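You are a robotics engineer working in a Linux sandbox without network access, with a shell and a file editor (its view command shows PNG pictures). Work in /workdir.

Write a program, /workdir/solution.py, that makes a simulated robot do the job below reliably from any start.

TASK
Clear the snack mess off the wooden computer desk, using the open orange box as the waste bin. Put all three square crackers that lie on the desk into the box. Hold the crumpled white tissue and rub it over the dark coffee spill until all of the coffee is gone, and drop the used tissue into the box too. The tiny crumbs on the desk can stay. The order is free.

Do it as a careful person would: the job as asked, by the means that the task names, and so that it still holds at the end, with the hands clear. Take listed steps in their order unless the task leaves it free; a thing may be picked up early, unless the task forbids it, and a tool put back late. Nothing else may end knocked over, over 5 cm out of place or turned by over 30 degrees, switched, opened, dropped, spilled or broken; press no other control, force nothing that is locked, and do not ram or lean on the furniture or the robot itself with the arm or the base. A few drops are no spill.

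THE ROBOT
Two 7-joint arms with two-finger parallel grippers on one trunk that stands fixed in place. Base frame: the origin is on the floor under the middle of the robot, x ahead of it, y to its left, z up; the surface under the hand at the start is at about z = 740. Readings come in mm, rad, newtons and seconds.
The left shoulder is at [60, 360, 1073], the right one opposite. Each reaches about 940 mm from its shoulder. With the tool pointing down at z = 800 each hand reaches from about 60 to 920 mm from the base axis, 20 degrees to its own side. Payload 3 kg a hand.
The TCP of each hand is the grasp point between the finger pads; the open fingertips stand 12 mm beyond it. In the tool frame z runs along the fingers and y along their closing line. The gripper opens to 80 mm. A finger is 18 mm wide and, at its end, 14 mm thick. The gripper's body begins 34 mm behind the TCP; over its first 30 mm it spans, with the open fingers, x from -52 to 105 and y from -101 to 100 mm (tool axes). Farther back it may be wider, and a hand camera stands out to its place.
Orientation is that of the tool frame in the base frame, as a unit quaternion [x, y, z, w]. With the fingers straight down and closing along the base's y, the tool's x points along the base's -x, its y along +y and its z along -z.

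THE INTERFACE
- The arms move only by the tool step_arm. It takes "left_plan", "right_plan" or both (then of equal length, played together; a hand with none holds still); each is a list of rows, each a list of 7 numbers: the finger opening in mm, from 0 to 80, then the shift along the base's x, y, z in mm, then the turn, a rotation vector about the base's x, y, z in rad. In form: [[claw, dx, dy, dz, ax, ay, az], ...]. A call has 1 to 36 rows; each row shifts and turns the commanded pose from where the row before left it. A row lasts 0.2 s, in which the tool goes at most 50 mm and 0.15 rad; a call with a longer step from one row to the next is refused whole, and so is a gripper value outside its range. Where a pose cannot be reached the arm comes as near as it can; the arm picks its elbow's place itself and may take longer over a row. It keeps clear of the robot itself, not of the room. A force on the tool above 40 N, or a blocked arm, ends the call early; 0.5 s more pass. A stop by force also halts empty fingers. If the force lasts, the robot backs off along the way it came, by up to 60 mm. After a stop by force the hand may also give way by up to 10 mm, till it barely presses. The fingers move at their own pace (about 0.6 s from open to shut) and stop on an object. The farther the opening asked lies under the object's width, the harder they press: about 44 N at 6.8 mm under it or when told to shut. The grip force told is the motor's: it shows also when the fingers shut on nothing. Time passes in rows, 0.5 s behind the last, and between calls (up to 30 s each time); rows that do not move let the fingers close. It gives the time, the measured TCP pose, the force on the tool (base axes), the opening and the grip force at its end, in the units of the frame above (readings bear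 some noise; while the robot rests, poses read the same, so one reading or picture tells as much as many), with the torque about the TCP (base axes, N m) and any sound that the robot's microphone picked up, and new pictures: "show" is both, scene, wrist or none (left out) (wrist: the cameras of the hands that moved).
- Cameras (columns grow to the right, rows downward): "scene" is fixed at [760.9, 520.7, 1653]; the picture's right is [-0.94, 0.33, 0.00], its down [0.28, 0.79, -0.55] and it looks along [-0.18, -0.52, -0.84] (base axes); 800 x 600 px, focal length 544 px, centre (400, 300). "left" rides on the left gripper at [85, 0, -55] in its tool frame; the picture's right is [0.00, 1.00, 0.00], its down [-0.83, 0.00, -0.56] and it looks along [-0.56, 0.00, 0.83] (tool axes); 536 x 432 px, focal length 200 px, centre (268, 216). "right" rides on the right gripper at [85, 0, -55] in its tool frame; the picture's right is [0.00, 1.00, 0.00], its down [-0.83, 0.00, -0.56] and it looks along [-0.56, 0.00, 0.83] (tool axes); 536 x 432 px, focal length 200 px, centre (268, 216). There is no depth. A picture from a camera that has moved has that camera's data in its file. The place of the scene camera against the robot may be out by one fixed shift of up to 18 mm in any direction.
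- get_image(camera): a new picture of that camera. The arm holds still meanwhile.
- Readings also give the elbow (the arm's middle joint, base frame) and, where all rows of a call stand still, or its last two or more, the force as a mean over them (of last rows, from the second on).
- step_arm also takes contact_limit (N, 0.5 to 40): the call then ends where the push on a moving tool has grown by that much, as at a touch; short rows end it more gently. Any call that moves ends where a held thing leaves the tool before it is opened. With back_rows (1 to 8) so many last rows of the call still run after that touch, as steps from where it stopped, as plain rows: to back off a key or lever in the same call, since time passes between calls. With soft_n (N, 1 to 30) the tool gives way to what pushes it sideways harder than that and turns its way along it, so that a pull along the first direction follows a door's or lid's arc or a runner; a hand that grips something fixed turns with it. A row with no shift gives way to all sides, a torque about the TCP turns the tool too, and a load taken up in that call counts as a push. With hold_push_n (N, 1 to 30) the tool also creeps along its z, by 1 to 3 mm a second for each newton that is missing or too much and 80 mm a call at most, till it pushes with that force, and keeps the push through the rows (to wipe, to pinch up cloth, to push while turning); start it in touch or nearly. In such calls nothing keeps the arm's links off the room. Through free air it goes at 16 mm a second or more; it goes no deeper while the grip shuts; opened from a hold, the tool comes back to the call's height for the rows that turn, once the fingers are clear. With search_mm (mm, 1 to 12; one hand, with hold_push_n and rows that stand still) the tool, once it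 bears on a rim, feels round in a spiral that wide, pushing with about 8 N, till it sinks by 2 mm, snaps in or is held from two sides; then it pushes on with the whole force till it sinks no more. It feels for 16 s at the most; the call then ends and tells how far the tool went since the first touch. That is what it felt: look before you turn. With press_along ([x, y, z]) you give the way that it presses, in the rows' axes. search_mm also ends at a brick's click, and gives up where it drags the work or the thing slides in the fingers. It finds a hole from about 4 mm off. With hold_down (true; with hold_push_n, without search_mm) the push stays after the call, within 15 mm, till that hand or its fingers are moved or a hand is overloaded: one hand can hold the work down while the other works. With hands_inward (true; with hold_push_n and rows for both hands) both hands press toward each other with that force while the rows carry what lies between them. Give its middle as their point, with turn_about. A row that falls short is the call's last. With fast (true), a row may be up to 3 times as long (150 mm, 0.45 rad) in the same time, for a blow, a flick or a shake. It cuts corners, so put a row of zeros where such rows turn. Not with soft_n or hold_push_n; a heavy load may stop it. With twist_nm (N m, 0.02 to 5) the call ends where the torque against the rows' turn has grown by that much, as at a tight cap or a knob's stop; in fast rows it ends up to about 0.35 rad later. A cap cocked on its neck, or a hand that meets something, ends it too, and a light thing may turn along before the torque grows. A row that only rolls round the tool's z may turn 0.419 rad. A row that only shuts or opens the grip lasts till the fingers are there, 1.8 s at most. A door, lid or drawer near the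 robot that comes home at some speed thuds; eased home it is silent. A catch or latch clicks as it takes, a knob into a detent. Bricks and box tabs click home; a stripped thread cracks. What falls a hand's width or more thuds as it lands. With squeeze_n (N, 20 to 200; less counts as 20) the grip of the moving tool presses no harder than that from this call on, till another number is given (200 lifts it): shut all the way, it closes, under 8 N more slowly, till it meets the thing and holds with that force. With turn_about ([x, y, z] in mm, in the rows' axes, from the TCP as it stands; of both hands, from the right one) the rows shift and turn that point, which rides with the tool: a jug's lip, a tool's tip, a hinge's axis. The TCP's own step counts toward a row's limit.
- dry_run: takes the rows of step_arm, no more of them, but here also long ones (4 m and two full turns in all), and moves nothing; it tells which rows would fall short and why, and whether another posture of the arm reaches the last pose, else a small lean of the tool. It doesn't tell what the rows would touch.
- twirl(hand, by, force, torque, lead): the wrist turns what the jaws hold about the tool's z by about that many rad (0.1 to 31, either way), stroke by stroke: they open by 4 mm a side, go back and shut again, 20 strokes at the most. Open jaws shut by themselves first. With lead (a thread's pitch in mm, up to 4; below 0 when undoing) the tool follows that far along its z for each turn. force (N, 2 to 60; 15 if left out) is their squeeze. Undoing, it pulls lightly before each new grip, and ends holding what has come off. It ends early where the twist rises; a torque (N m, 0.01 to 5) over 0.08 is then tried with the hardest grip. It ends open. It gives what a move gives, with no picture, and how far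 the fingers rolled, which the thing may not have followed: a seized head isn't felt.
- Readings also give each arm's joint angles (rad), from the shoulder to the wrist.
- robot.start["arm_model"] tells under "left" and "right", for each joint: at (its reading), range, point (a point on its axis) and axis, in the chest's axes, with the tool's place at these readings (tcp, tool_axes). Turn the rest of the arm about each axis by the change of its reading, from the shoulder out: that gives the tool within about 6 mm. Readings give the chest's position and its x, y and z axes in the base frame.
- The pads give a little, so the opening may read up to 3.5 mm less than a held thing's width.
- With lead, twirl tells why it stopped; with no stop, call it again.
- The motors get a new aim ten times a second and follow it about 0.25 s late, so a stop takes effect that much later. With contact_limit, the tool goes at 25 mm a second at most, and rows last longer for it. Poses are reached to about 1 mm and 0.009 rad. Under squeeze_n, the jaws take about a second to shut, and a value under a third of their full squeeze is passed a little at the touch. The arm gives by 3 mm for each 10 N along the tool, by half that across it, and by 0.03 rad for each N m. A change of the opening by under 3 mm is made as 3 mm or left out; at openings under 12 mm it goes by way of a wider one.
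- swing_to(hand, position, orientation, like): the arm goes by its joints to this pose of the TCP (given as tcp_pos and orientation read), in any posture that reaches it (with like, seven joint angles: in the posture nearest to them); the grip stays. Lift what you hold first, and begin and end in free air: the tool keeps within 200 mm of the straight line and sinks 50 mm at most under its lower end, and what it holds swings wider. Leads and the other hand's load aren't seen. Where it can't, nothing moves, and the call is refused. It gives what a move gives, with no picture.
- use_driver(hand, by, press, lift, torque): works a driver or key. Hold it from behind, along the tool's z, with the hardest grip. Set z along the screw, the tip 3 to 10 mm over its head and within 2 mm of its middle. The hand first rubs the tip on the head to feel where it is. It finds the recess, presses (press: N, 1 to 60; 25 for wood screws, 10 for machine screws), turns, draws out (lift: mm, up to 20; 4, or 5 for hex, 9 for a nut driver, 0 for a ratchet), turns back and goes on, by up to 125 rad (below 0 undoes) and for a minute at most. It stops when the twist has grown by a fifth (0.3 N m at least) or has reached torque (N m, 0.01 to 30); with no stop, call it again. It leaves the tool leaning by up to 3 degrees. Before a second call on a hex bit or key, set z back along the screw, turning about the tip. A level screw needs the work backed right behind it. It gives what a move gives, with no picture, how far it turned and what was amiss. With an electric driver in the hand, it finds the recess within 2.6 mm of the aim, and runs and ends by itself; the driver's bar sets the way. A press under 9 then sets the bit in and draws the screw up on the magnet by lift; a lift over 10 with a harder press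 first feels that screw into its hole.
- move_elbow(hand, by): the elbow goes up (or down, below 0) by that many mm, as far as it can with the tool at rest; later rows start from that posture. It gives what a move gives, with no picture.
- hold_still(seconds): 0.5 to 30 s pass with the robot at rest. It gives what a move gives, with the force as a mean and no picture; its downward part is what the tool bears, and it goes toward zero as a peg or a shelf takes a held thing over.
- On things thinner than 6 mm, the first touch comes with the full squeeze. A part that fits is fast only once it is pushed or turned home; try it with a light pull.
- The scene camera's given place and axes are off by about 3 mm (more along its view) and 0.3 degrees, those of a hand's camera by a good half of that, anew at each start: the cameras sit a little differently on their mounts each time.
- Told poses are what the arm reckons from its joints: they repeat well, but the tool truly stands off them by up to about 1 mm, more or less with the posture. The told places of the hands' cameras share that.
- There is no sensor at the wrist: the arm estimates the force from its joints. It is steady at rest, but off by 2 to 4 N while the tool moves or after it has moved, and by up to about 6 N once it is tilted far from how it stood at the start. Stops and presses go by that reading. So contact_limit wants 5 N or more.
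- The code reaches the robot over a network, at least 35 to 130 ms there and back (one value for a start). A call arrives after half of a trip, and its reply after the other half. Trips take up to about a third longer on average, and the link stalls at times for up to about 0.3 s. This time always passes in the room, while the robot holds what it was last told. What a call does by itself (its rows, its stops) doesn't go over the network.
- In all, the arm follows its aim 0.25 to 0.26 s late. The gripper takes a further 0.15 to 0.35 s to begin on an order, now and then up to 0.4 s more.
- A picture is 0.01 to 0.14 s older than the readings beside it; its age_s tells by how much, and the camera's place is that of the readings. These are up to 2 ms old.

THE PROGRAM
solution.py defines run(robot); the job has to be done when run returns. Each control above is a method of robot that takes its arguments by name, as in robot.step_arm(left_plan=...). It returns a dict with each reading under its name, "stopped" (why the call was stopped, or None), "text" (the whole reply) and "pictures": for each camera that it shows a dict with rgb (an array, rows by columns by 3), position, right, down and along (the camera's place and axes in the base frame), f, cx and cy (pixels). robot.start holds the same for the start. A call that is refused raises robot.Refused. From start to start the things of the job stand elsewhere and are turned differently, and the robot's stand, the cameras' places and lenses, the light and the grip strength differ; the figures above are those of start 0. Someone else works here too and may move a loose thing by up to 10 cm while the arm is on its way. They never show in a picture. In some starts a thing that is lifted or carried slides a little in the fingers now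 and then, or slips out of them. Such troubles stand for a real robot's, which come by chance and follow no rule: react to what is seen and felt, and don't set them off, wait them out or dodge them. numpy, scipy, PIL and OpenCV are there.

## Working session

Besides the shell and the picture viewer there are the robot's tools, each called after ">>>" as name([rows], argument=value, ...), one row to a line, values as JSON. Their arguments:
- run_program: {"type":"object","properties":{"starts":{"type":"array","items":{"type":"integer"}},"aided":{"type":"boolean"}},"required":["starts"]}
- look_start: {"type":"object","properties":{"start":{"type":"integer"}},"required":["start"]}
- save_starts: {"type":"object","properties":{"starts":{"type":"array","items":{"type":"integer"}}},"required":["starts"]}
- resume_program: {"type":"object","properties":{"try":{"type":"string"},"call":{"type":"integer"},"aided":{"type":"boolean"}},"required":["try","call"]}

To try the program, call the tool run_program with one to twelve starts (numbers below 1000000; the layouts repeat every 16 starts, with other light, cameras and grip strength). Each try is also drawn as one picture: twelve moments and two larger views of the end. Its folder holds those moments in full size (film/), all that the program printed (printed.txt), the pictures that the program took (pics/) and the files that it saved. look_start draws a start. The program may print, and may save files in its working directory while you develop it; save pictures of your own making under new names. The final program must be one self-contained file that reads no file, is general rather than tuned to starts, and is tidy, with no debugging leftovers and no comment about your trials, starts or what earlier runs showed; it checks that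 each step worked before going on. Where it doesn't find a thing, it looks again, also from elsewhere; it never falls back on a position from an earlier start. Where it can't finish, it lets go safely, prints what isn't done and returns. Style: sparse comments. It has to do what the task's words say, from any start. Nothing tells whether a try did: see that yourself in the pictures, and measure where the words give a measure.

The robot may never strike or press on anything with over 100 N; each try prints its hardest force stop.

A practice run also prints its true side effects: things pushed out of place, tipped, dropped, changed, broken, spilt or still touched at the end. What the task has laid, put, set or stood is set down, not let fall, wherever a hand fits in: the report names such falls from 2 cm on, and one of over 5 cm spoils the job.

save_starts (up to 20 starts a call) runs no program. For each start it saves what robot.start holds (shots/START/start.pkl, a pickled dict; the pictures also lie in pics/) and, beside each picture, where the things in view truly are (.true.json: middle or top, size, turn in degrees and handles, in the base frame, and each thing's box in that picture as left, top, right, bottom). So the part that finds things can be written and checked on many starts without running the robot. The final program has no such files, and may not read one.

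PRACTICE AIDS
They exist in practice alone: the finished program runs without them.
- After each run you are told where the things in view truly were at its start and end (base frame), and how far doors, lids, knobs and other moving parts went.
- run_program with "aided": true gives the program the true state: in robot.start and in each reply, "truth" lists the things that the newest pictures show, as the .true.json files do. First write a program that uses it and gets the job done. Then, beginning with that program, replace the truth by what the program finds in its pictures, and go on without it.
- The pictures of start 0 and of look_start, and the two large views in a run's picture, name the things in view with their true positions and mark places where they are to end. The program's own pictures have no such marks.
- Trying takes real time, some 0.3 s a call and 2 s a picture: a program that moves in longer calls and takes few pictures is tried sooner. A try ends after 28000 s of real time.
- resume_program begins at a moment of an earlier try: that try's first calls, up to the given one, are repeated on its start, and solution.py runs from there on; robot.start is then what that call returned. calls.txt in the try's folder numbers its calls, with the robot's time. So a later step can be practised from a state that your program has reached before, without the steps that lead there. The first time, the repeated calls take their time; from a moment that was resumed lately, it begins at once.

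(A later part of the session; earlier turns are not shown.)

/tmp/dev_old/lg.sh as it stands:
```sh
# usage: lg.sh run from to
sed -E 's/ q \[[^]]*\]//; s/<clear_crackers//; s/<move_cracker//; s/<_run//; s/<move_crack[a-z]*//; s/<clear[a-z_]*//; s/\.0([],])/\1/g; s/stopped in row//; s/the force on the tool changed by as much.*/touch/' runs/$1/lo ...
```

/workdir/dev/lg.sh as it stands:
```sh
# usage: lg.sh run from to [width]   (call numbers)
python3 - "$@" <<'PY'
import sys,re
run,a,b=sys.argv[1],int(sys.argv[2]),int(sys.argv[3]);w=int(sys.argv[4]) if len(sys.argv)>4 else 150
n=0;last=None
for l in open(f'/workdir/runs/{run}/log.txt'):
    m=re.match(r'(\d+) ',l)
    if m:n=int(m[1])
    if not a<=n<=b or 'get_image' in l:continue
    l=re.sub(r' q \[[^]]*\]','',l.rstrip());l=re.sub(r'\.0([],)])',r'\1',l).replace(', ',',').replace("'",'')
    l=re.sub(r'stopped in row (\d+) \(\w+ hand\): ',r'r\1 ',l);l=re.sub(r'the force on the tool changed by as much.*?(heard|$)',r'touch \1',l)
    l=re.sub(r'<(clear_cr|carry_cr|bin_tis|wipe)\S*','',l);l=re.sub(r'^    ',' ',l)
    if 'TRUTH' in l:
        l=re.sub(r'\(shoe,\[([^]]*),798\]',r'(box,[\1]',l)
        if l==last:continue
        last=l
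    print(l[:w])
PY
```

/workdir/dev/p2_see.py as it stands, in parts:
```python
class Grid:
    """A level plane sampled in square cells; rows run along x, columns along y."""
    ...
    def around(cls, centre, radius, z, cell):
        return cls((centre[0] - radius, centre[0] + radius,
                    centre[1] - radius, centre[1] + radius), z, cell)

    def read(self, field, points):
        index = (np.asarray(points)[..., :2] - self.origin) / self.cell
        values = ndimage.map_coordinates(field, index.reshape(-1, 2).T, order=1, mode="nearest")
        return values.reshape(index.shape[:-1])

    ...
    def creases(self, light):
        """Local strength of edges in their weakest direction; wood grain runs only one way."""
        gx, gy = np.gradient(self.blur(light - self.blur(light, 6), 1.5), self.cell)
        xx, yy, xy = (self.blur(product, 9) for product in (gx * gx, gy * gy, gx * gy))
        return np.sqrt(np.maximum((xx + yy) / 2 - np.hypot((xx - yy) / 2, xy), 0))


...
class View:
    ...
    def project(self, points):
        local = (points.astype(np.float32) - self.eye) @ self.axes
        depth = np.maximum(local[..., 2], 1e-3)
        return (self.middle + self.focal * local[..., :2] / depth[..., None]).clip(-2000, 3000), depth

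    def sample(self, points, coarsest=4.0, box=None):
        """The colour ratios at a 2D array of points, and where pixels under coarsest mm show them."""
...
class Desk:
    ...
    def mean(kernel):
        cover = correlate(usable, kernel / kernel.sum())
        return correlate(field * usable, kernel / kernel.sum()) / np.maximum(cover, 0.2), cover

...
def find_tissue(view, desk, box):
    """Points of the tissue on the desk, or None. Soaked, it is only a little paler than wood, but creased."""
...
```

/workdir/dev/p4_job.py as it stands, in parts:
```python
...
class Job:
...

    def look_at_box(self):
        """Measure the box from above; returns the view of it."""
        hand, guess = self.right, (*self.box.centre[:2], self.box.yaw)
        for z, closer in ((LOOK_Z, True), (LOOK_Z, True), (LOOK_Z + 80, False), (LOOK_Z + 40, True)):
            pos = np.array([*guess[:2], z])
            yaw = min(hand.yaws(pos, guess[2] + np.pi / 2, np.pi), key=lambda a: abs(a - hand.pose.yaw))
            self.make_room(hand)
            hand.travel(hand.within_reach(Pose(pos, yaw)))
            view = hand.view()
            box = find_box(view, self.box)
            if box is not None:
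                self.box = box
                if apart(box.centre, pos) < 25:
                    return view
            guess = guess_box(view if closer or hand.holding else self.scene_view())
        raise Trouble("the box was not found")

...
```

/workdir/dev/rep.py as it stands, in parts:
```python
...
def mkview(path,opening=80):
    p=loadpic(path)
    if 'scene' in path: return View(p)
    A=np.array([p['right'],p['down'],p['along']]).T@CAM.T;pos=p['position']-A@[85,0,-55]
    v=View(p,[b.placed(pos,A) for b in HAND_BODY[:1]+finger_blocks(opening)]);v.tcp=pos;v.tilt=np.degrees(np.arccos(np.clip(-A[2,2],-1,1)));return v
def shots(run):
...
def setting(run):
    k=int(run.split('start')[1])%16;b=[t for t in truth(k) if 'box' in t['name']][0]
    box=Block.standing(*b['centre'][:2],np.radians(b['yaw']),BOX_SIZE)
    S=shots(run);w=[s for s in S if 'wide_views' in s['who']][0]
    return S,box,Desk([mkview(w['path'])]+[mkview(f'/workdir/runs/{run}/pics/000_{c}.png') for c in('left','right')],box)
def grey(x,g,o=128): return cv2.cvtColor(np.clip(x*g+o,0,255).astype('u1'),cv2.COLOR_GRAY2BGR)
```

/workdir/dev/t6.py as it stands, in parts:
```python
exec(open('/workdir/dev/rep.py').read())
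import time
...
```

View /tmp/a.png

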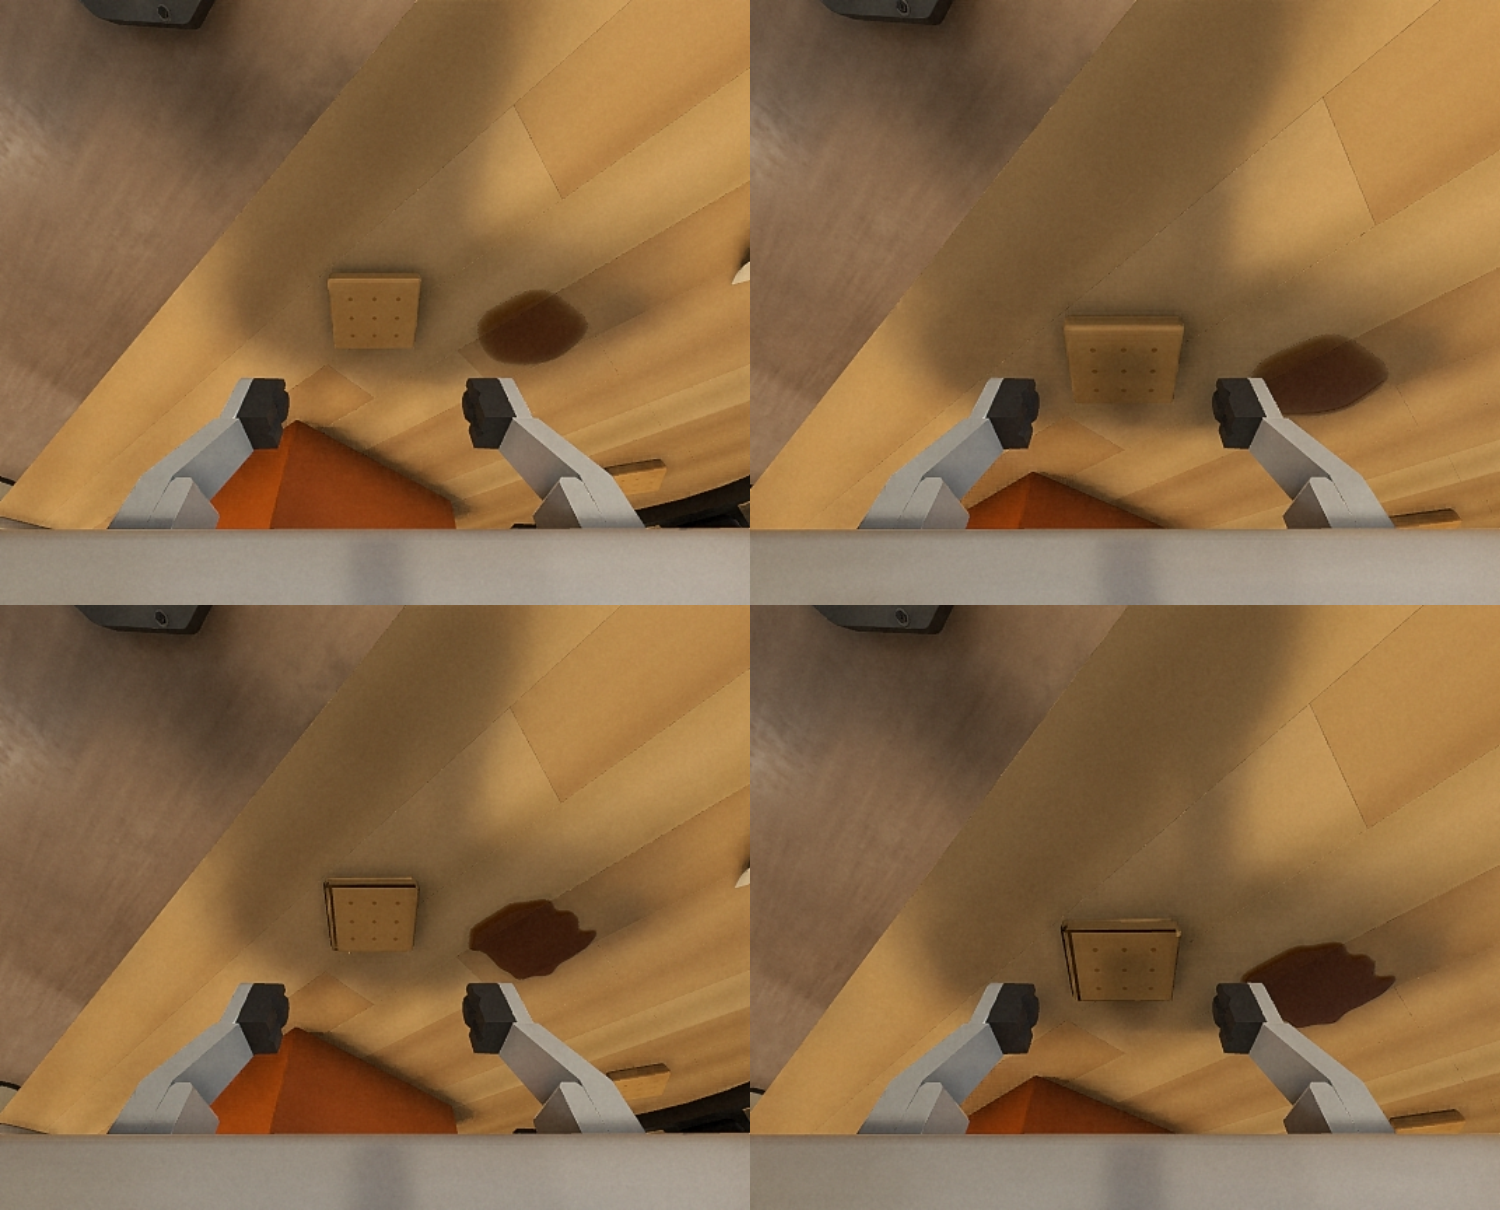

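```bash
cd /workdir; grep -m3 "find_coffee" runs/013_start15/log.txt; grep -E "^(6[6-9]|70) " runs/013_start15/log.txt | cut -c1-420; cat shots/15/pics/000_scene.true.json | tr -d ' \n' | head -c 2500; echo; cat > /tmp/v.py <<'E'
exec(open('/workdir/dev/rep.py').read())
S=shots('013_start15')
g=Grid.around((700,70),110,740,0.6)
ims=[]
for s in S:
    if s['n'] in (8,60,63,67,79,82,84,92):
        v=mkview(s['path'],s['op']);px,_=v.project(g.points)
        im=cv2.remap(cv2.imread(s['path']),px,None,cv2.INTER_LINEAR)[::-1,::-1].copy()
        cv2.putText(im,str(s['n']),(5,25),0,0.8,(0,0,255),2);ims.append(im)
cv2.imwrite('/tmp/a.png',np.vstack([np.hstack(ims[:4]),np.hstack(ims[4:8])]))
E
python3 /tmp/v.py
```

```text
    find_coffee (array([710.,  66.]), array([766., 114.]))
    find_coffee (array([714.,  68.]), array([760., 112.]))
    find_coffee None
66 t117.3 R [666.3, 37.0, 769.7] o 65.6 0.0 f [0.2, 0.1, 1.0] q [0.47, 0.96, 0.14, 1.39, -0.16, 0.8, 1.4] move<pick_cracker<carry_cracker<clear_crackers 
67 get_image right view<sight<pick_cracker<carry_cracker<clear_crackers
68 t121.1 R [667.2, 36.5, 752.4] o 65.6 0.2 f [-0.6, 0.8, 5.5] q [0.48, 1.0, 0.13, 1.37, -0.16, 0.78, 1.4] feel<pick_cracker<carry_cracker<clear_crackers 
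69 t122.0 R [667.1, 36.4, 752.4] o 65.3 0.0 f [1.5, 0.9, 5.0] q [0.48, 1.0, 0.13, 1.37, -0.17, 0.78, 1.4] move<pick_cracker<carry_cracker<clear_crackers 
70 t123.8 R [665.7, 35.9, 752.5] o 43.8 6.8 f [-0.5, -1.0, 1.8] q [0.48, 1.0, 0.13, 1.38, -0.16, 0.78, 1.4] take<pick_cracker<carry_cracker<clear_crackers STOP stopped in row 2 (right hand): the force on the tool passed its limit at 40 N (the readings are from after the stop); the commanded pose is now the me
{"time_s":0.0,"things":[{"name":"cracker","centre":[865.0,20.0,744.0],"size":[44.0,44.0,8.0],"yaw":41.0,"tilt":0,"foot_top_z":[740.0,748.0],"box":[471,497,520,546]},{"name":"shoebox","centre":[801.0,-223.0,798.0],"size":[311.0,191.0,116.0],"yaw":92.0,"tilt":0,"foot_top_z":[740.0,856.0],"box":[147,371,435,596]},{"name":"cracker","centre":[778.0,-21.0,744.0],"size":[44.0,44.0,8.0],"yaw":179.0,"tilt":0,"foot_top_z":[740.0,748.0],"box":[432,443,470,479]},{"name":"cracker","centre":[880.0,134.0,744.0],"size":[44.0,44.0,8.0],"yaw":63.0,"tilt":0,"foot_top_z":[740.0,748.0],"box":[567,499,608,543]},{"name":"crumpledtissue","centre":[716.0,282.0,745.0],"corners":[[656.0,386.0,747.0],[599.0,251.0,742.0],[775.0,178.0,741.0],[835.0,314.0,740.0]],"top_z":756.0,"own_corners":[[599.0,251.0,742.0],[775.0,178.0,741.0],[835.0,314.0,740.0],[656.0,386.0,747.0]],"lies_open":0.98,"box":[596,328,713,469]}]}
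```

View /tmp/a.png

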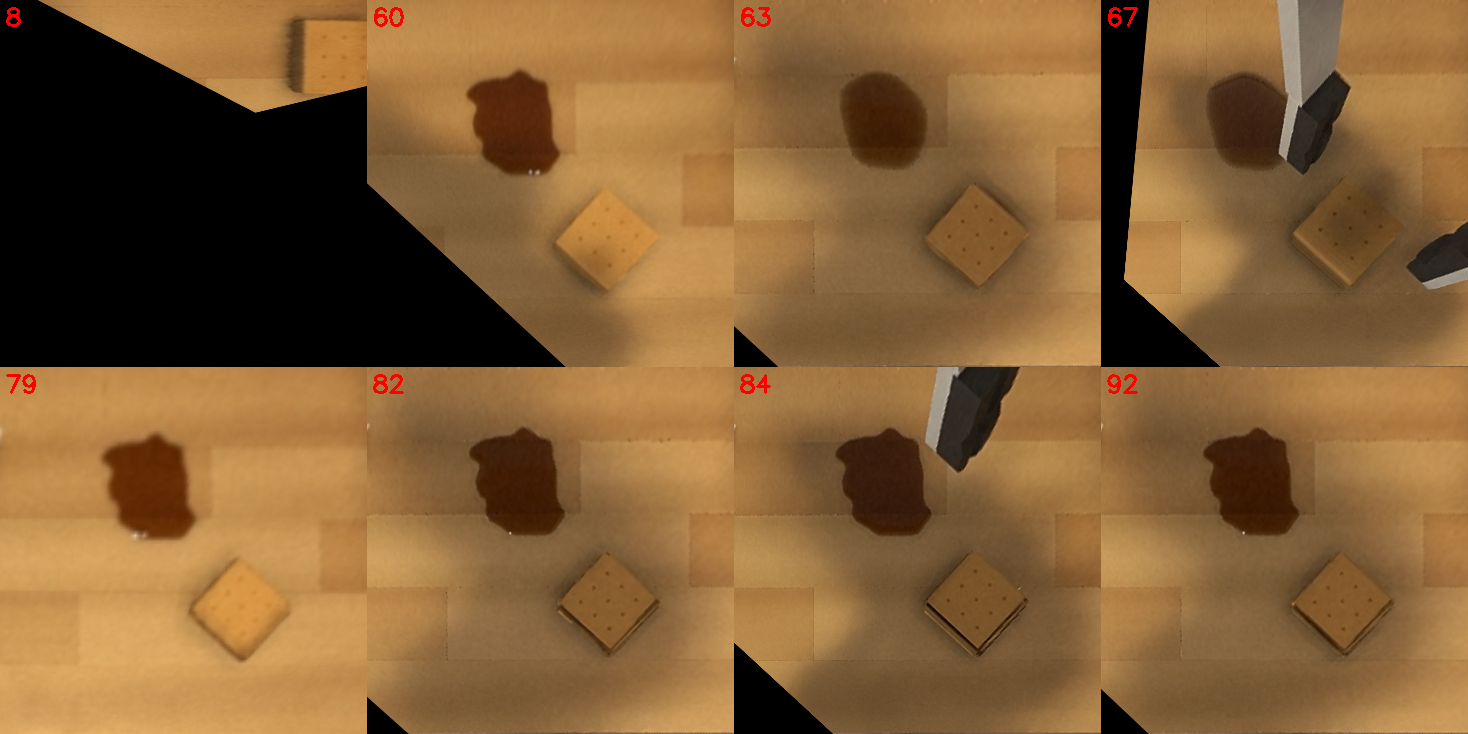

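```bash
cd /workdir; for r in 009_start10 010_start10 011_start10 012_start10 014_start15; do echo == $r; cut -c1-210 runs/$r/printed.txt | head -24; done; grep -h "40 N" runs/*/log.txt | cut -c1-100
```

```text
== 009_start10
183.6 [874.4 167.2 769.8] 43.5 17.1 [ 0.5  0.2 -1.1]  [([874.0, 167.0, 759.0], -99.0, 0, [754.0, 763.0])]
184.6 [849.7 150.4 769.8] 43.5 17.2 [0.2 0.3 0.6]  [([849.0, 150.0, 759.0], -99.0, 0, [754.0, 763.0])]
185.4 [826.1 134.5 769.5] 43.5 17.8 [ 0.   1.1 -1.1]  [([825.0, 134.0, 758.0], -99.0, 0, [754.0, 763.0])]
186.3 [801.5 116.9 769.9] 43.5 17.8 [-0.2 -0.1  0. ]  [([801.0, 117.0, 759.0], -99.0, 0, [754.0, 763.0])]
187.2 [777.4 100.1 770.2] 43.5 17.5 [ 0.  -1.1 -0.8]  [([777.0, 100.0, 759.0], -99.0, 0, [755.0, 763.0])]
188.1 [753.1  83.1 769.8] 43.5 17.7 [ 0.   0.9 -1.8]  [([752.0, 83.0, 759.0], -99.0, 0, [754.0, 763.0])]
189.8 [728.4  66.4 769.6] 22.1 0.1 [0.9 0.2 0.9] stopped in row 1 (left hand): the held thing left the tool;  [([5050.0, 5750.0, -59996.0], -99.0, 2, [-60001.0, -59991.0])]
190.5 [704.4  51.1 769.3] 0.2 0.0 [ 1.  -0.1 -0.7]  [([5050.0, 5750.0, -59996.0], -99.0, 2, [-60001.0, -59991.0])]
191.3 [704.   50.1 769.3] 0.0 5.7 [-0.1 -0.2 -1.1]  [([5050.0, 5750.0, -59996.0], -99.0, 2, [-60001.0, -59991.0])]
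192.1 [704.1  50.1 769.3] 0.0 5.6 [-0.3 -0.1 -1.1]  [([5050.0, 5750.0, -59996.0], -99.0, 2, [-60001.0, -59991.0])]
192.8 [704.   50.1 769.3] 0.0 5.5 [-0.1  0.  -1. ]  [([5050.0, 5750.0, -59996.0], -99.0, 2, [-60001.0, -59991.0])]
193.6 [704.   50.1 769.3] 0.0 6.0 [-0.1  0.  -1.3]  [([5050.0, 5750.0, -59996.0], -99.0, 2, [-60001.0, -59991.0])]
== 010_start10
183.7 [874.3 167.1 755.6] 43.7 7.9 [-0.1 -0.1 -1.1]  [([874.0, 167.0, 744.0], -99.0, 0, [740.0, 749.0])]
184.5 [874.3 167.4 769.7] 43.7 8.3 [-0.1  0.4  0.5]  [([874.0, 167.0, 759.0], -99.0, 0, [754.0, 763.0])]
186.1 [753.   84.1 770.1] 43.7 8.0 [ 0.2 -0.4 -0.4]  [([752.0, 84.0, 759.0], -99.0, 0, [755.0, 763.0])]
187.0 [741.1  74.9 769.9] 43.7 8.3 [-0.3 -0.3 -0.3]  [([740.0, 75.0, 759.0], -99.0, 0, [754.0, 763.0])]
187.9 [729.1  67.7 770.1] 43.7 7.8 [ 0.2  1.1 -0.8]  [([728.0, 67.0, 759.0], -99.0, 0, [755.0, 763.0])]
188.7 [717.2  59.7 769.7] 43.7 8.4 [ 0.3  0.6 -1.5]  [([716.0, 60.0, 758.0], -99.0, 0, [754.0, 763.0])]
189.4 [705.2  51.5 769.7] 43.7 8.1 [ 1.5 -0.7  0.8]  [([704.0, 52.0, 758.0], -99.0, 0, [754.0, 763.0])]
190.2 [693.1  43.6 769.3] 43.7 8.3 [ 0.4 -1.3 -0.3]  [([692.0, 43.0, 758.0], -99.0, 0, [754.0, 763.0])]
191.0 [692.8  43.2 769.5] 43.7 7.9 [ 0.3 -1.2 -0.8]  [([692.0, 43.0, 759.0], -99.0, 0, [754.0, 763.0])]
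191.8 [692.8  43.2 769.4] 43.7 8.5 [ 0.2 -1.  -0.7]  [([692.0, 43.0, 758.0], -99.0, 0, [754.0, 763.0])]
192.5 [692.8  43.2 769.5] 43.7 8.6 [ 0.2 -1.  -0.9]  [([692.0, 43.0, 758.0], -99.0, 0, [754.0, 763.0])]
194.1 [793.  143.1 769.4] 43.7 8.4 [ 0.  -0.2 -0.7]  [([792.0, 143.0, 758.0], -99.0, 0, [754.0, 763.0])]
195.8 [692.7  43.  770.2] 43.7 7.8 [-0.3  0.6  0.3]  [([692.0, 43.0, 759.0], -99.0, 0, [755.0, 763.0])]
197.4 [792.8 143.  769.7] 43.7 8.0 [0.1 0.1 0.4]  [([792.0, 143.0, 758.0], -99.0, 0, [754.0, 763.0])]
199.0 [692.6  43.6 769.4] 43.7 8.4 [-0.8 -1.  -0.7]  [([692.0, 44.0, 758.0], -99.0, 0, [754.0, 763.0])]
200.6 [792.5 142.5 769.7] 43.7 8.6 [-0.7  0.  -0.5]  [([792.0, 143.0, 758.0], -99.0, 0, [754.0, 763.0])]
202.1 [693.6  44.  769.6] 43.7 8.1 [-0.7  1.   0. ]  [([693.0, 44.0, 759.0], -99.0, 0, [754.0, 763.0])]
== 011_start10
22 183.5 [874.4 167.1 755.6] 31.5 0.1 stopped in row 2 (left hand): the held thing left the tool; 
== 012_start10
(44, 60.5) 185.3 45.3 0.1 
    186.2 45.3 0.0 
(43.5, 60.5) 189.6 43.7 5.1 
    190.6 43.7 5.6 
(43, 59.8) 194.0 43.7 6.4 
    194.9 43.7 7.2 
(42.5, 59.8) 198.5 43.7 7.6 
    199.4 43.7 7.1 
(42, 59.8) 202.2 43.7 10.9 
    203.1 43.7 10.9 
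(42, 59.6) 206.2 43.7 7.7 
    207.2 43.7 7.5 
(41.5, 59.8) 209.9 43.7 10.1 
    210.9 43.7 10.1 
(41, 59.6) 213.8 43.5 13.9 
    214.8 43.5 13.6 
(40, 60.5) 217.9 43.5 17.4 
    218.9 43.5 17.1 
(39, 60.5) 222.2 43.5 17.7 
    223.2 43.5 17.6 
(38, 60.5) 225.9 43.5 17.3 
    226.9 43.5 17.6 
(36, 60.5) 229.8 43.5 18.3 
    230.8 43.5 17.2 
== 014_start15
tcp_pos: [665.6, 36.0, 752.4] | right_orientation: [0.363, 0.932, 0.0, 0.001] | right_contact_force: [0.363, 0.932, 0.0, 0.001] [0.475, 0.995, 0.134, 1.382, -0.162, 0.775, 1.405] [0.13, -0.19, 0.14]
124.6 [666.3  36.  752.4] 41.8 0.0 [-0.9 -0.6  0.4] stopped in row 1 (right hand): the held  ['heard: crash'] [([7050.0, 5700.0, -59996.0], 48.0, 0, [-60000.0, -59991.0])]
125.5 [666.6  35.8 755.7] 41.8 0.1 [-0.9 -0.5 -0.8]  [] [([7050.0, 5700.0, -59996.0], 48.0, 0, [-60000.0, -59991.0])]
126.3 [666.3  35.6 758.6] 41.8 0.1 [ 0.8 -1.7 -1.1]  [] [([7050.0, 5700.0, -59996.0], 48.0, 0, [-60000.0, -59991.0])]
127.2 [666.1  35.5 764.5] 41.8 0.0 [-1.4 -0.1 -0.9]  [] [([7050.0, 5700.0, -59996.0], 48.0, 0, [-60000.0, -59991.0])]
128.0 [665.7  35.2 774. ] 41.8 0.1 [-1.8 -0.2 -1.5]  [] [([7050.0, 5700.0, -59996.0], 48.0, 0, [-60000.0, -59991.0])]
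128.9 [665.8  35.7 784.1] 41.8 0.0 [-0.4 -0.3 -1. ]  [] [([7050.0, 5700.0, -59996.0], 48.0, 0, [-60000.0, -59991.0])]
129.8 [665.9  35.2 794.1] 41.8 0.0 [ 0.5  0.4 -0.4]  [] [([7050.0, 5700.0, -59996.0], 48.0, 0, [-60000.0, -59991.0])]
130.6 [665.9  35.5 804. ] 41.8 0.0 [1.3 0.2 0.2]  [] [([7050.0, 5700.0, -59996.0], 48.0, 0, [-60000.0, -59991.0])]
131.5 [665.8  35.5 814.1] 41.8 0.0 [-0.3  0.8 -0.8]  [] [([7050.0, 5700.0, -59996.0], 48.0, 0, [-60000.0, -59991.0])]
132.3 [665.9  35.3 824. ] 41.8 0.1 [-0.9  0.3 -0.6]  [] [([7050.0, 5700.0, -59996.0], 48.0, 0, [-60000.0, -59991.0])]
133.2 [666.4  35.8 843.9] 41.8 0.0 [ 0.3 -0.4  0.7]  [] [([7050.0, 5700.0, -59996.0], 48.0, 0, [-60000.0, -59991.0])]
154 t216.1 R [702.5, 49.0, 752.4] o 65.8 0.1 f [0.4, 0.4, 0.2] q [0.38, 1.16, 0.3, 1.1, -0.34, 0.92,
70 t123.8 R [665.7, 35.9, 752.5] o 43.8 6.8 f [-0.5, -1.0, 1.8] q [0.48, 1.0, 0.13, 1.38, -0.16, 0.7
```

```bash
cd /workdir; grep -l "40 N" runs/*/log.txt; r=$(grep -l "^154 t216.1" runs/*/log.txt); echo $r; grep -E "^(15[0-9]) " $r | sed -e 's/ q \[[^]]*\]//' | cut -c1-260; grep -h "take<pinch" -B2 runs/013*/log.txt | sed -e 's/ q \[[^]]*\]//' | cut -c1-130
```

```text
runs/007_start10/log.txt
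runs/013_start15/log.txt
runs/007_start10/log.txt
150 get_image right view<pick_cracker<move_cracker<clear_crackers
151 t213.2 R [704.8, 51.6, 805.7] o 65.8 0.0 f [0.4, 0.8, -0.6] move<pick_cracker<move_cracker<clear_crackers 
152 get_image right view<pick_cracker<move_cracker<clear_crackers
153 t214.5 R [703.2, 49.1, 767.2] o 65.8 0.0 f [-0.4, 0.3, -0.1] move<pick_cracker<move_cracker<clear_crackers 
154 t216.1 R [702.5, 49.0, 752.4] o 65.8 0.1 f [0.4, 0.4, 0.2] feel<pick_cracker<move_cracker<clear_crackers STOP stopped in row 1 (right hand): the force on the tool passed its limit at 40 N (the readings are from after the stop); the commanded pose is now th
155 t216.8 R [702.9, 49.8, 753.0] o 65.8 0.0 f [0.0, 0.3, -0.4] move<pick_cracker<move_cracker<clear_crackers 
156 t220.4 R [703.6, 49.6, 753.6] o 0.0 3.8 f [-0.2, -0.1, -0.9] grip<pick_cracker<move_cracker<clear_crackers 
157 t221.4 L [520.9, 399.9, 1020.2] o 66.5 0.1 f [0.4, 1.0, -0.1] grip<recover<clear_crackers 
158 t222.9 R [703.6, 49.6, 753.6] o 65.5 0.1 f [0.1, -0.2, -0.9] grip<recover<clear_crackers 
159 t224.5 R [703.4, 49.4, 895.2] o 65.5 0.1 f [0.3, 0.5, 0.3] move<rise<recover<clear_crackers 
120 t212.8 L [762.5, 331.3, 753.8] o 59.5 0.1 f [-1.5, -1.5, 0.0] feel<pinch_tissue<wipe STOP stopped in row 11 (left hand): the f
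121 t213.9 L [762.6, 331.1, 753.6] o 59.5 0.1 f [-2.7, -1.2, 5.0] pinch_tissue<wipe 
122 t219.7 L [762.6, 330.6, 753.6] o 2.2 7.9 f [0.1, -1.2, 3.7] take<pinch_tissue<wipe 
--
177 t359.0 R [727.5, 62.1, 755.2] o 59.5 0.1 f [0.6, 0.3, 0.9] feel<pinch_tissue<bin_tissue STOP stopped in row 11 (right hand): t
178 t360.2 R [727.2, 62.0, 754.8] o 59.5 0.0 f [-0.4, 0.2, 3.6] pinch_tissue<bin_tissue 
179 t365.9 R [727.7, 61.3, 754.8] o 2.9 9.7 f [1.1, 0.2, 3.8] take<pinch_tissue<bin_tissue 
--
100 t184.7 L [714.8, 330.7, 753.6] o 59.6 0.1 f [0.6, 0.3, 0.8] feel<pinch_tissue<wipe STOP stopped in row 11 (left hand): the for
101 t185.8 L [714.9, 330.3, 753.4] o 59.6 0.0 f [-0.7, 0.6, 3.9] pinch_tissue<wipe 
102 t191.6 L [714.9, 330.4, 753.4] o 2.3 10.4 f [-0.9, 0.6, 4.2] take<pinch_tissue<wipe 
--
162 t336.3 R [695.0, 80.5, 754.4] o 61.4 0.1 f [-0.4, 0.8, 1.3] feel<pinch_tissue<bin_tissue STOP stopped in row 10 (right hand): 
163 t337.5 R [694.8, 80.5, 753.9] o 61.4 0.0 f [-1.0, 0.3, 3.6] pinch_tissue<bin_tissue 
164 t340.0 R [695.4, 80.1, 754.1] o 2.1 36.0 f [-0.8, 0.2, 3.9] take<pinch_tissue<bin_tissue 
--
136 t230.7 L [711.9, 284.8, 753.5] o 59.6 0.1 f [-0.6, -0.2, 0.2] feel<pinch_tissue<wipe STOP stopped in row 12 (left hand): the f
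137 t231.9 L [711.7, 284.8, 753.4] o 59.6 0.1 f [-1.5, 0.1, 3.9] pinch_tissue<wipe 
138 t237.8 L [711.4, 284.9, 753.4] o 2.2 6.3 f [-1.2, -0.5, 4.5] take<pinch_tissue<wipe 
--
194 t392.3 R [683.0, 82.1, 753.9] o 59.6 0.0 f [0.5, -0.8, 1.4] feel<pinch_tissue<bin_tissue STOP stopped in row 11 (right hand): 
195 t393.6 R [683.0, 81.9, 753.7] o 59.6 0.0 f [-1.0, -0.7, 3.6] pinch_tissue<bin_tissue 
196 t399.4 R [683.3, 81.6, 753.7] o 2.6 5.0 f [-1.2, 1.4, 3.8] take<pinch_tissue<bin_tissue 
--
83 t138.7 L [715.9, 286.7, 753.5] o 59.8 0.1 f [0.8, 0.8, 0.1] feel<pinch_tissue<wipe STOP stopped in row 11 (left hand): the forc
84 t139.8 L [716.3, 286.6, 753.3] o 59.8 0.1 f [-0.8, 1.1, 5.5] pinch_tissue<wipe 
85 t142.8 L [716.3, 286.5, 753.3] o 2.0 22.1 f [0.9, -0.2, 4.5] take<pinch_tissue<wipe 
--
156 t307.9 R [706.7, 43.3, 753.6] o 59.8 0.1 f [-2.3, 0.2, 1.5] feel<pinch_tissue<bin_tissue STOP stopped in row 11 (right hand): 
157 t309.1 R [705.9, 43.4, 753.3] o 59.8 0.4 f [-2.5, -0.9, 4.2] pinch_tissue<bin_tissue 
158 t314.8 R [706.4, 43.4, 753.4] o 2.7 3.1 f [-2.4, 0.4, 3.4] take<pinch_tissue<bin_tissue 
--
100 t189.9 L [716.1, 335.9, 753.6] o 59.6 0.1 f [0.5, -1.1, -0.1] feel<pinch_tissue<wipe STOP stopped in row 11 (left hand): the f
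101 t191.0 L [715.5, 335.5, 753.6] o 59.6 0.0 f [-0.6, -1.2, 4.6] pinch_tissue<wipe 
102 t194.0 L [715.6, 335.8, 753.6] o 1.8 28.0 f [-0.8, -0.3, 3.8] take<pinch_tissue<wipe 
--
155 t328.6 R [695.5, 67.3, 754.1] o 59.6 0.1 f [-1.3, -1.4, 3.0] feel<pinch_tissue<bin_tissue STOP stopped in row 10 (right hand):
156 t329.8 R [695.5, 67.2, 754.0] o 59.6 0.2 f [-1.7, -1.6, 4.0] pinch_tissue<bin_tissue 
157 t335.5 R [695.8, 67.4, 753.9] o 3.6 4.2 f [-3.3, -0.1, 5.1] take<pinch_tissue<bin_tissue 
--
82 t145.0 L [714.2, 335.5, 753.8] o 59.5 0.1 f [-0.5, -0.8, 2.6] feel<pinch_tissue<wipe STOP stopped in row 10 (left hand): the fo
83 t146.2 L [714.2, 335.5, 753.7] o 59.5 0.0 f [-0.8, -0.9, 4.3] pinch_tissue<wipe 
84 t152.0 L [714.2, 335.4, 753.7] o 2.2 6.6 f [-1.0, -1.3, 3.8] take<pinch_tissue<wipe 
--
139 t294.3 R [707.2, 78.5, 755.6] o 60.5 0.1 f [-0.8, 2.0, 2.7] feel<pinch_tissue<bin_tissue STOP stopped in row 11 (right hand): 
140 t296.1 R [706.8, 78.7, 755.1] o 59.5 0.1 f [-0.3, 1.0, 4.7] pinch_tissue<bin_tissue 
141 t301.9 R [706.7, 78.0, 755.4] o 3.0 4.4 f [1.5, 1.1, 4.2] take<pinch_tissue<bin_tissue 
--
182 t359.1 R [696.5, 73.0, 754.1] o 60.0 0.1 f [-0.9, 0.8, 2.5] feel<pinch_tissue<bin_tissue STOP stopped in row 11 (right hand): 
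183 t360.4 R [696.6, 73.1, 753.8] o 60.0 0.1 f [-2.3, 0.2, 5.5] pinch_tissue<bin_tissue 
184 t366.2 R [696.5, 72.7, 754.0] o 3.5 9.4 f [1.4, 1.0, 3.9] take<pinch_tissue<bin_tissue 
```

```bash
cd /workdir; sh dev/lg.sh 013_start10 60 96 200 | grep -v "move<\|feel<"; echo; sh dev/lg.sh 013_start2 134 160 200; echo;  sh dev/lg.sh 013_start45 139 182 200 | grep -v "move<"
```

```text
 TRUTH [(crac,[860,38,744],109),(box,[755,-200],0),(crac,[719,-174,748],-90),(crac,[719,-227,748],180),(crum,[716,332,745],None)]
 find_crackers [(860,39.3,20)]
 find_crackers [(859.9,39.3,20),(1070.2,-99.6,52)]
 find_crackers [(859.5,39,20)]
67 t122.8 L [854,37.7,755.6] o 43.7 10.6 f [0.9,1.1,-0.2] take<pick_cracker
68 t123.6 L [854.1,37.8,769.1] o 43.7 10.9 f [1.1,-0.2,-1.2] move
69 t125.5 L [704,49.1,769.9] o 43.7 10.4 f [0.3,-1,-0.5] move
70 t128.2 L [704.1,50.5,756.4] o 43.7 10.5 f [0.3,0,-0.2] feel
71 t129.6 L [704.2,50.4,756.6] o 65.5 0.0 f [0.6,-0.4,-0.2] release
 TRUTH [(crac,[712,52,744],103),(box,[755,-200],0),(crac,[719,-174,748],-90),(crac,[719,-227,748],180),(crum,[716,332,745],None)]
 find_crackers [(711.8,53.2,13)]
 find_crackers [(713.5,52.1,12)]
 find_crackers [(713.3,51.9,13)]
 find_crackers [(712.8,51.9,13)]
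83 t151.5 R [713.4,52.3,753] o 43.7 12.0 f [-0.7,0.9,0.8] take<pick_cracker
 TRUTH [(crac,[756,-203,980],179),(box,[755,-200],0),(crac,[719,-174,748],-90),(crac,[719,-227,748],180),(crum,[716,332,745],None)]
 find_box (755.2,-199.3,0)
 find_binned [[719,-172],[719,-223]]
90 t168.1 R [791.4,-172.1,759.9] o 55.2 0.1 f [-0.4,0.6,-0.4] release
   PRINT Trying again: a cracker is out of reach.
92 t170.9 R [791.1,-171.8,893.2] o 66.2 0.1 f [-0.9,1.2,0.4] release<get_clear<free_hands
 TRUTH [(crac,[791,-174,748],180),(box,[755,-200],0),(crac,[719,-174,748],-90),(crac,[719,-227,748],180),(crum,[716,332,745],None)]
 find_box (755.4,-199.3,0)
 find_binned [[718,-172],[719,-225],[790,-172]]

 TRUTH [(crac,[779,-320,748],82),(box,[818,-298],173),(crac,[786,-269,757],83),(crac,[786,-271,748],-97),(crum,[696,44,752],None)]
 find_tissue None
135 t272.0 L [669.4,219.9,1020.1] o 79.9 0.0 f [-0.1,0,-1.3] move<travel<wide_views<search
 find_tissue (array([706.8, 42.5]),12704)
137 t273.9 L [520.4,399.9,1019.2] o 79.9 0.1 f [0.2,0.9,-0.2] move<travel<make_room<pinch_tissue
138 t277.4 R [706.6,40.9,927] o 59.8 0.1 f [-0.9,0,0.2] move<travel<pinch_tissue
 find_tissue None
   PRINT Trying again: the tissue is not where it was.
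140 t281.1 R [519.4,-398.6,1019.6] o 59.8 0.0 f [-0.5,-0.7,0.5] move<travel<make_room<wide_views<search
141 t283.6 L [669.6,221,1020.1] o 79.9 0.2 f [0.7,-0.7,-1.7] move<travel<wide_views<search
 find_tissue (array([706.3, 42.4]),12948)
143 t286.3 L [521.4,398.5,1020.5] o 79.9 0.1 f [1.1,1.6,-1.3] move<travel<make_room<pinch_tissue
144 t289.2 R [706.2,42.4,925.9] o 59.8 0.1 f [-2.3,-2.3,-1.6] move<travel<pinch_tissue
 find_tissue (array([692. , 48.8]),17824)
146 t290.5 R [692.5,48.9,926.5] o 59.8 0.0 f [-1.5,-1.2,-1] move<travel<pinch_tissue
 find_tissue None
   PRINT Trying again: the tissue is not where it was.
148 t293.4 R [519,-400.2,1020.2] o 59.8 0.0 f [-1,-0.9,0] move<travel<make_room<wide_views<search
149 t295.9 L [669.5,221,1020.3] o 79.9 0.0 f [1.2,-0.9,-1.4] move<travel<wide_views<search
 find_tissue (array([706. , 42.9]),12784)
151 t298.6 L [520.9,398.2,1019.6] o 79.9 0.1 f [1.8,0.6,-0.3] move<travel<make_room<pinch_tissue
152 t302.1 R [706.3,41.9,926.1] o 59.8 0.0 f [-1,-1.3,-1.1] move<travel<pinch_tissue
 find_tissue (array([694.6, 48.3]),17696)
154 t304.3 R [706,43.3,784.3] o 59.8 0.0 f [-2.1,-0.5,-0.3] move<pinch_tissue
 find_tissue (array([695.1, 53.3]),19540)
156 t307.9 R [706.7,43.3,753.6] o 59.8 0.1 f [-2.3,0.2,1.5] feel<pinch_tissue STOP r11 touch 
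157 t309.1 R [705.9,43.4,753.3] o 59.8 0.4 f [-2.5,-0.9,4.2] pinch_tissue
158 t314.8 R [706.4,43.4,753.4] o 2.7 3.1 f [-2.4,0.4,3.4] take<pinch_tissue
159 t316.4 R [705.5,42.9,893.2] o 2.7 2.5 f [-1.1,-0.5,-0.1] move<rise<pinch_tissue
160 t317.5 R [705.9,43.3,990.7] o 2.7 2.3 f [-1.4,-0.1,-1] move<rise

139 t294.3 R [707.2,78.5,755.6] o 60.5 0.1 f [-0.8,2,2.7] feel<pinch_tissue STOP r11 touch 
140 t296.1 R [706.8,78.7,755.1] o 59.5 0.1 f [-0.3,1,4.7] pinch_tissue
141 t301.9 R [706.7,78,755.4] o 3.0 4.4 f [1.5,1.1,4.2] take<pinch_tissue
 TRUTH [(crac,[720,-173,748],0),(box,[755,-200],0),(crac,[792,-181,748],91),(crac,[719,-227,748],180),(crum,[758,-230,978],None)]
 find_box None
 TRUTH [(crac,[720,-173,748],0),(box,[755,-200],0),(crac,[792,-181,748],91),(crac,[719,-227,748],180),(crum,[758,-230,977],None)]
 find_box None
 TRUTH [(crac,[720,-173,748],0),(box,[755,-200],0),(crac,[792,-181,748],91),(crac,[719,-227,748],180),(crum,[758,-227,1057],None)]
 find_box None
 TRUTH [(crac,[720,-173,748],0),(box,[755,-200],0),(crac,[792,-181,748],91),(crac,[719,-227,748],180),(crum,[758,-227,1017],None)]
 find_box None
   PRINT Trying again: the box was not found.
153 t317.0 R [707,77.7,755.9] o 3.0 4.4 f [-0.3,0.7,1.3] feel<get_clear<free_hands
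154 t322.8 R [706.8,77.7,755.2] o 66.2 0.1 f [-0.7,0.9,0.4] release<get_clear<free_hands
 TRUTH [(crac,[720,-173,748],0),(box,[755,-200],0),(crac,[792,-181,748],91),(crac,[719,-227,748],180),(crum,[711,53,749],None)]
 find_tissue (array([708.2, 54.2]),9664)
 find_tissue (array([699.2, 65.5]),9336)
 find_tissue (array([681.2, 86.6]),17264)
   PRINT Trying again: the tissue has moved.
 find_tissue (array([729.5, 50.6]),3532)
 find_tissue (array([697.7, 64.8]),8656)
 find_tissue (array([723.4, 49.6]),4584)
 find_tissue (array([698.8, 70.4]),7484)
 find_tissue (array([733.2,107.6]),8140)
   PRINT Trying again: the tissue has moved.
 find_tissue (array([696.1, 73.6]),7756)
 find_tissue (array([699.6, 61.5]),8664)
 find_tissue (array([686.9, 94.8]),19760)
182 t359.1 R [696.5,73,754.1] o 60.0 0.1 f [-0.9,0.8,2.5] feel<pinch_tissue STOP r11 touch 
```

```bash
cd /workdir; cat > /tmp/v.py <<'E'
exec(open('/workdir/dev/rep.py').read())
ims=[]
for run,ns in (('013_start2',(134,139,145,147)),('013_start45',(145,151,161,163,167,174))):
    S=shots(run);print([s['n'] for s in S][-22:])
    for s in S:
        if s['n'] in ns:
            im=cv2.imread(s['path']);cv2.putText(im,run[4:]+' '+str(s['n']),(5,25),0,0.8,(0,0,255),2);ims.append(im)
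while len(ims)%3: ims.append(ims[0]*0)
cv2.imwrite('/tmp/a.png',np.vstack([np.hstack(ims[i:i+3]) for i in range(0,len(ims),3)]))
E
python3 /tmp/v.py
```

```text
[64, 70, 77, 80, 82, 89, 91, 102, 115, 126, 128, 134, 136, 139, 142, 145, 147, 150, 153, 155, 162, 169]
[129, 131, 134, 136, 138, 145, 146, 148, 150, 158, 161, 163, 166, 168, 170, 172, 174, 177, 179, 181, 188, 195]
```

View /tmp/a.png

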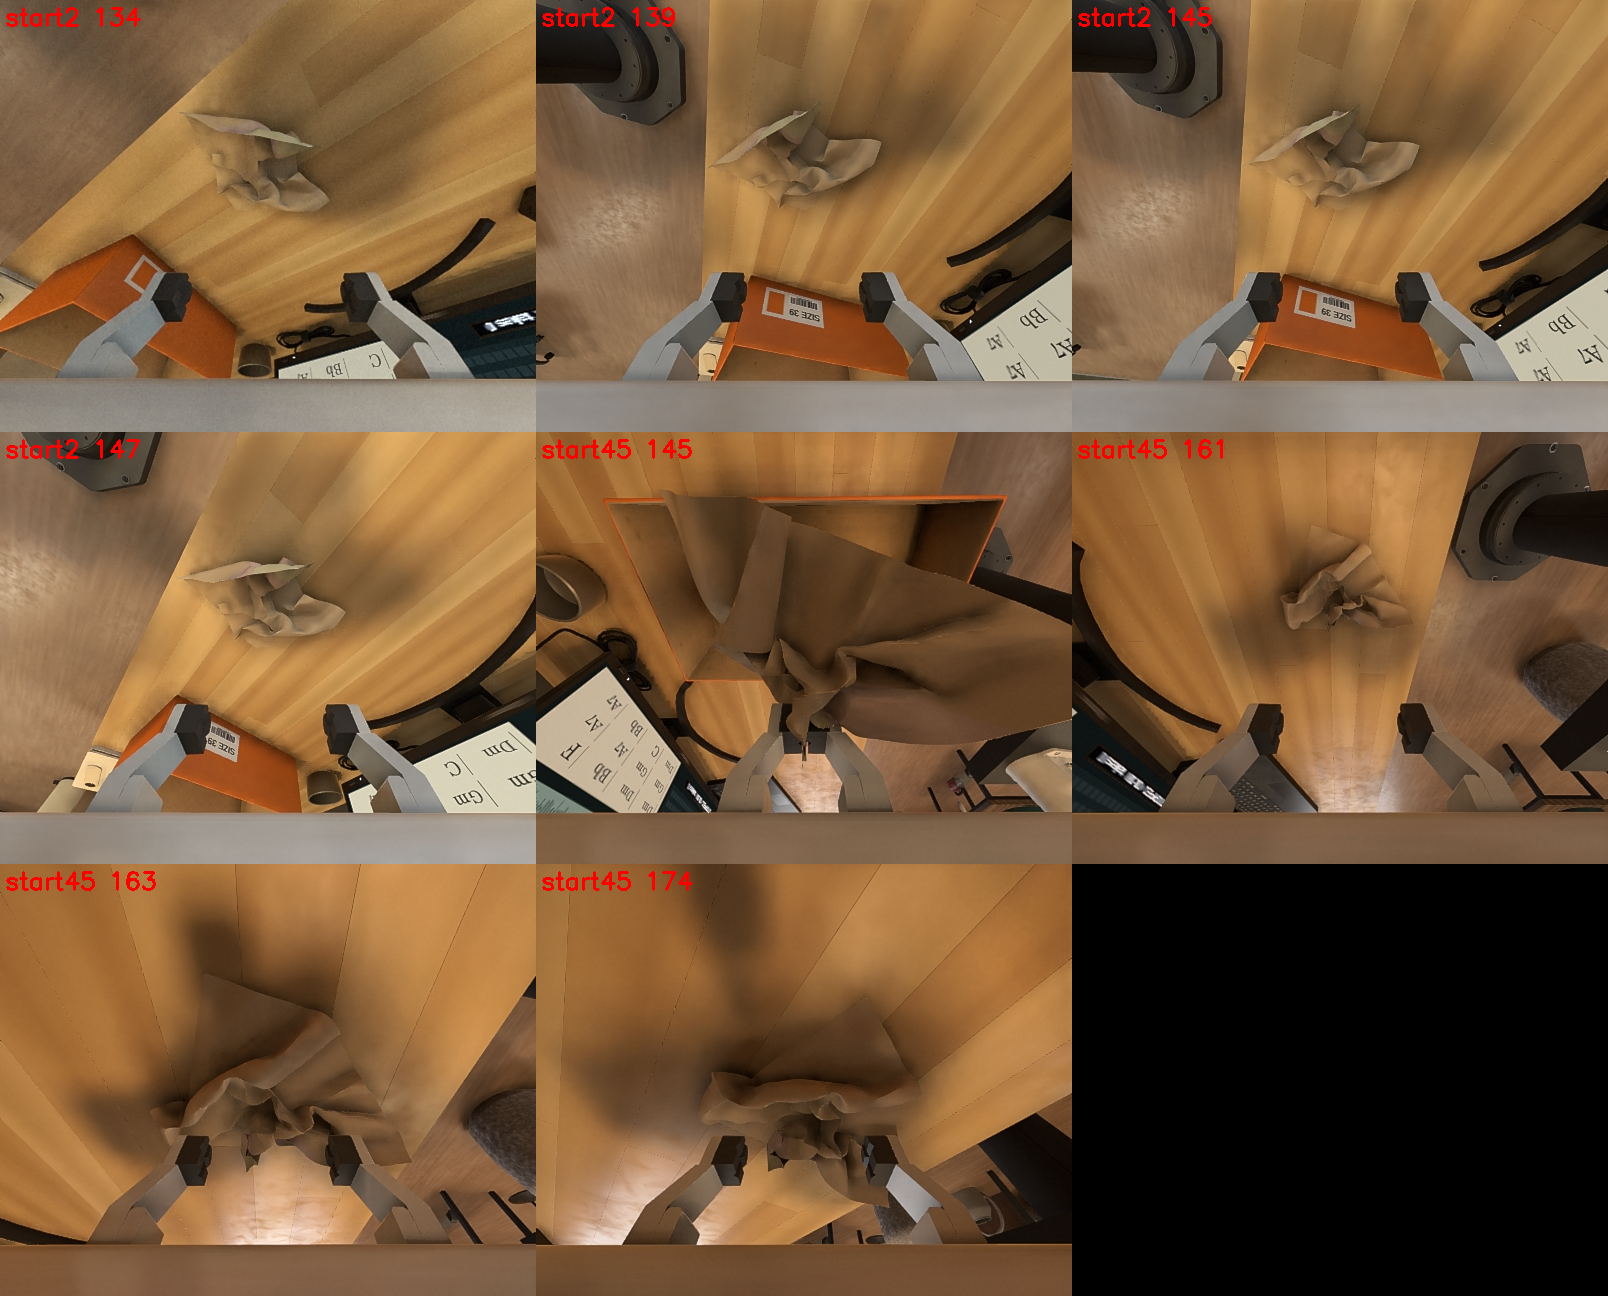

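```bash
cd /workdir; cat > /tmp/v.py <<'E'
exec(open('/workdir/dev/rep.py').read())
rows=[]
for run in ('013_start1','013_start2','013_start3','013_start10','013_start15','013_start45'):
    S,box,desk=setting(run)
    L=[s for s in S if 'bin_tissue' in s['who'] and 'look_at_box' not in s['who']]
    L=[s for s in L if mkview(s['path'],s['op']).eye[2]>900]
    pick=[L[0],L[-1]] if run!='013_start45' else [L[0],L[3],L[-1],L[-3]]
    for s in pick:
        v=mkview(s['path'],s['op']);t=[t for t in s['truth'] if t[0]=='crum']
        c=t[0][1] if t else (700,50)
        g=Grid.around(c,150,746,2);px,_=v.project(g.points)
        im=cv2.remap(cv2.imread(s['path']),px,None,cv2.INTER_LINEAR)
        r,y,l,seen=v.sample(g.points,5.0,box)
        f=find_tissue(v,desk,box)
        cv2.putText(im,run[9:]+' '+str(s['n'])+s['cam'][0],(2,12),0,0.45,(0,0,255),1)
        rows.append(np.hstack([im,grey(r,500),grey(y,500),grey(l,100),grey(g.creases(l)*seen,12000,0)]))
        print(run,s['n'],s['cam'],c,None if f is None else (f.mean(0),len(f)*4))
while len(rows)%2: rows.append(rows[0]*0)
cv2.imwrite('/tmp/a.png',np.vstack([np.hstack(rows[i:i+2]) for i in range(0,len(rows),2)]))
E
python3 /tmp/v.py
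```

```text
013_start1 171 left [734.0, 53.0, 751.0] (array([727.38,  61.82]), 18216)
013_start1 174 right [734.0, 53.0, 751.0] (array([728.01,  69.89]), 16188)
013_start2 134 left [696.0, 44.0, 752.0] None
013_start2 153 right [696.0, 44.0, 752.0] (array([694.37,  48.65]), 17848)
013_start3 149 left [702.0, 65.0, 752.0] (array([695.24,  66.97]), 18712)
013_start3 152 right [702.0, 65.0, 752.0] (array([692.56,  72.61]), 16344)
013_start10 150 left [705.0, 51.0, 753.0] (array([713.65,  59.86]), 12248)
013_start10 159 right [705.0, 51.0, 753.0] (array([714.83,  74.68]), 11904)
013_start15 188 left [687.0, 61.0, 751.0] (array([683.1 ,  80.98]), 15836)
013_start15 191 right [687.0, 61.0, 751.0] (array([692.51,  75.19]), 13560)
013_start45 129 left [707.0, 46.0, 751.0] None
013_start45 136 right [707.0, 46.0, 751.0] (array([705.92,  66.58]), 10684)
013_start45 179 right [711.0, 53.0, 749.0] (array([699.58,  61.48]), 8664)
013_start45 172 right [711.0, 53.0, 749.0] (array([698.8 ,  70.44]), 7484)
```

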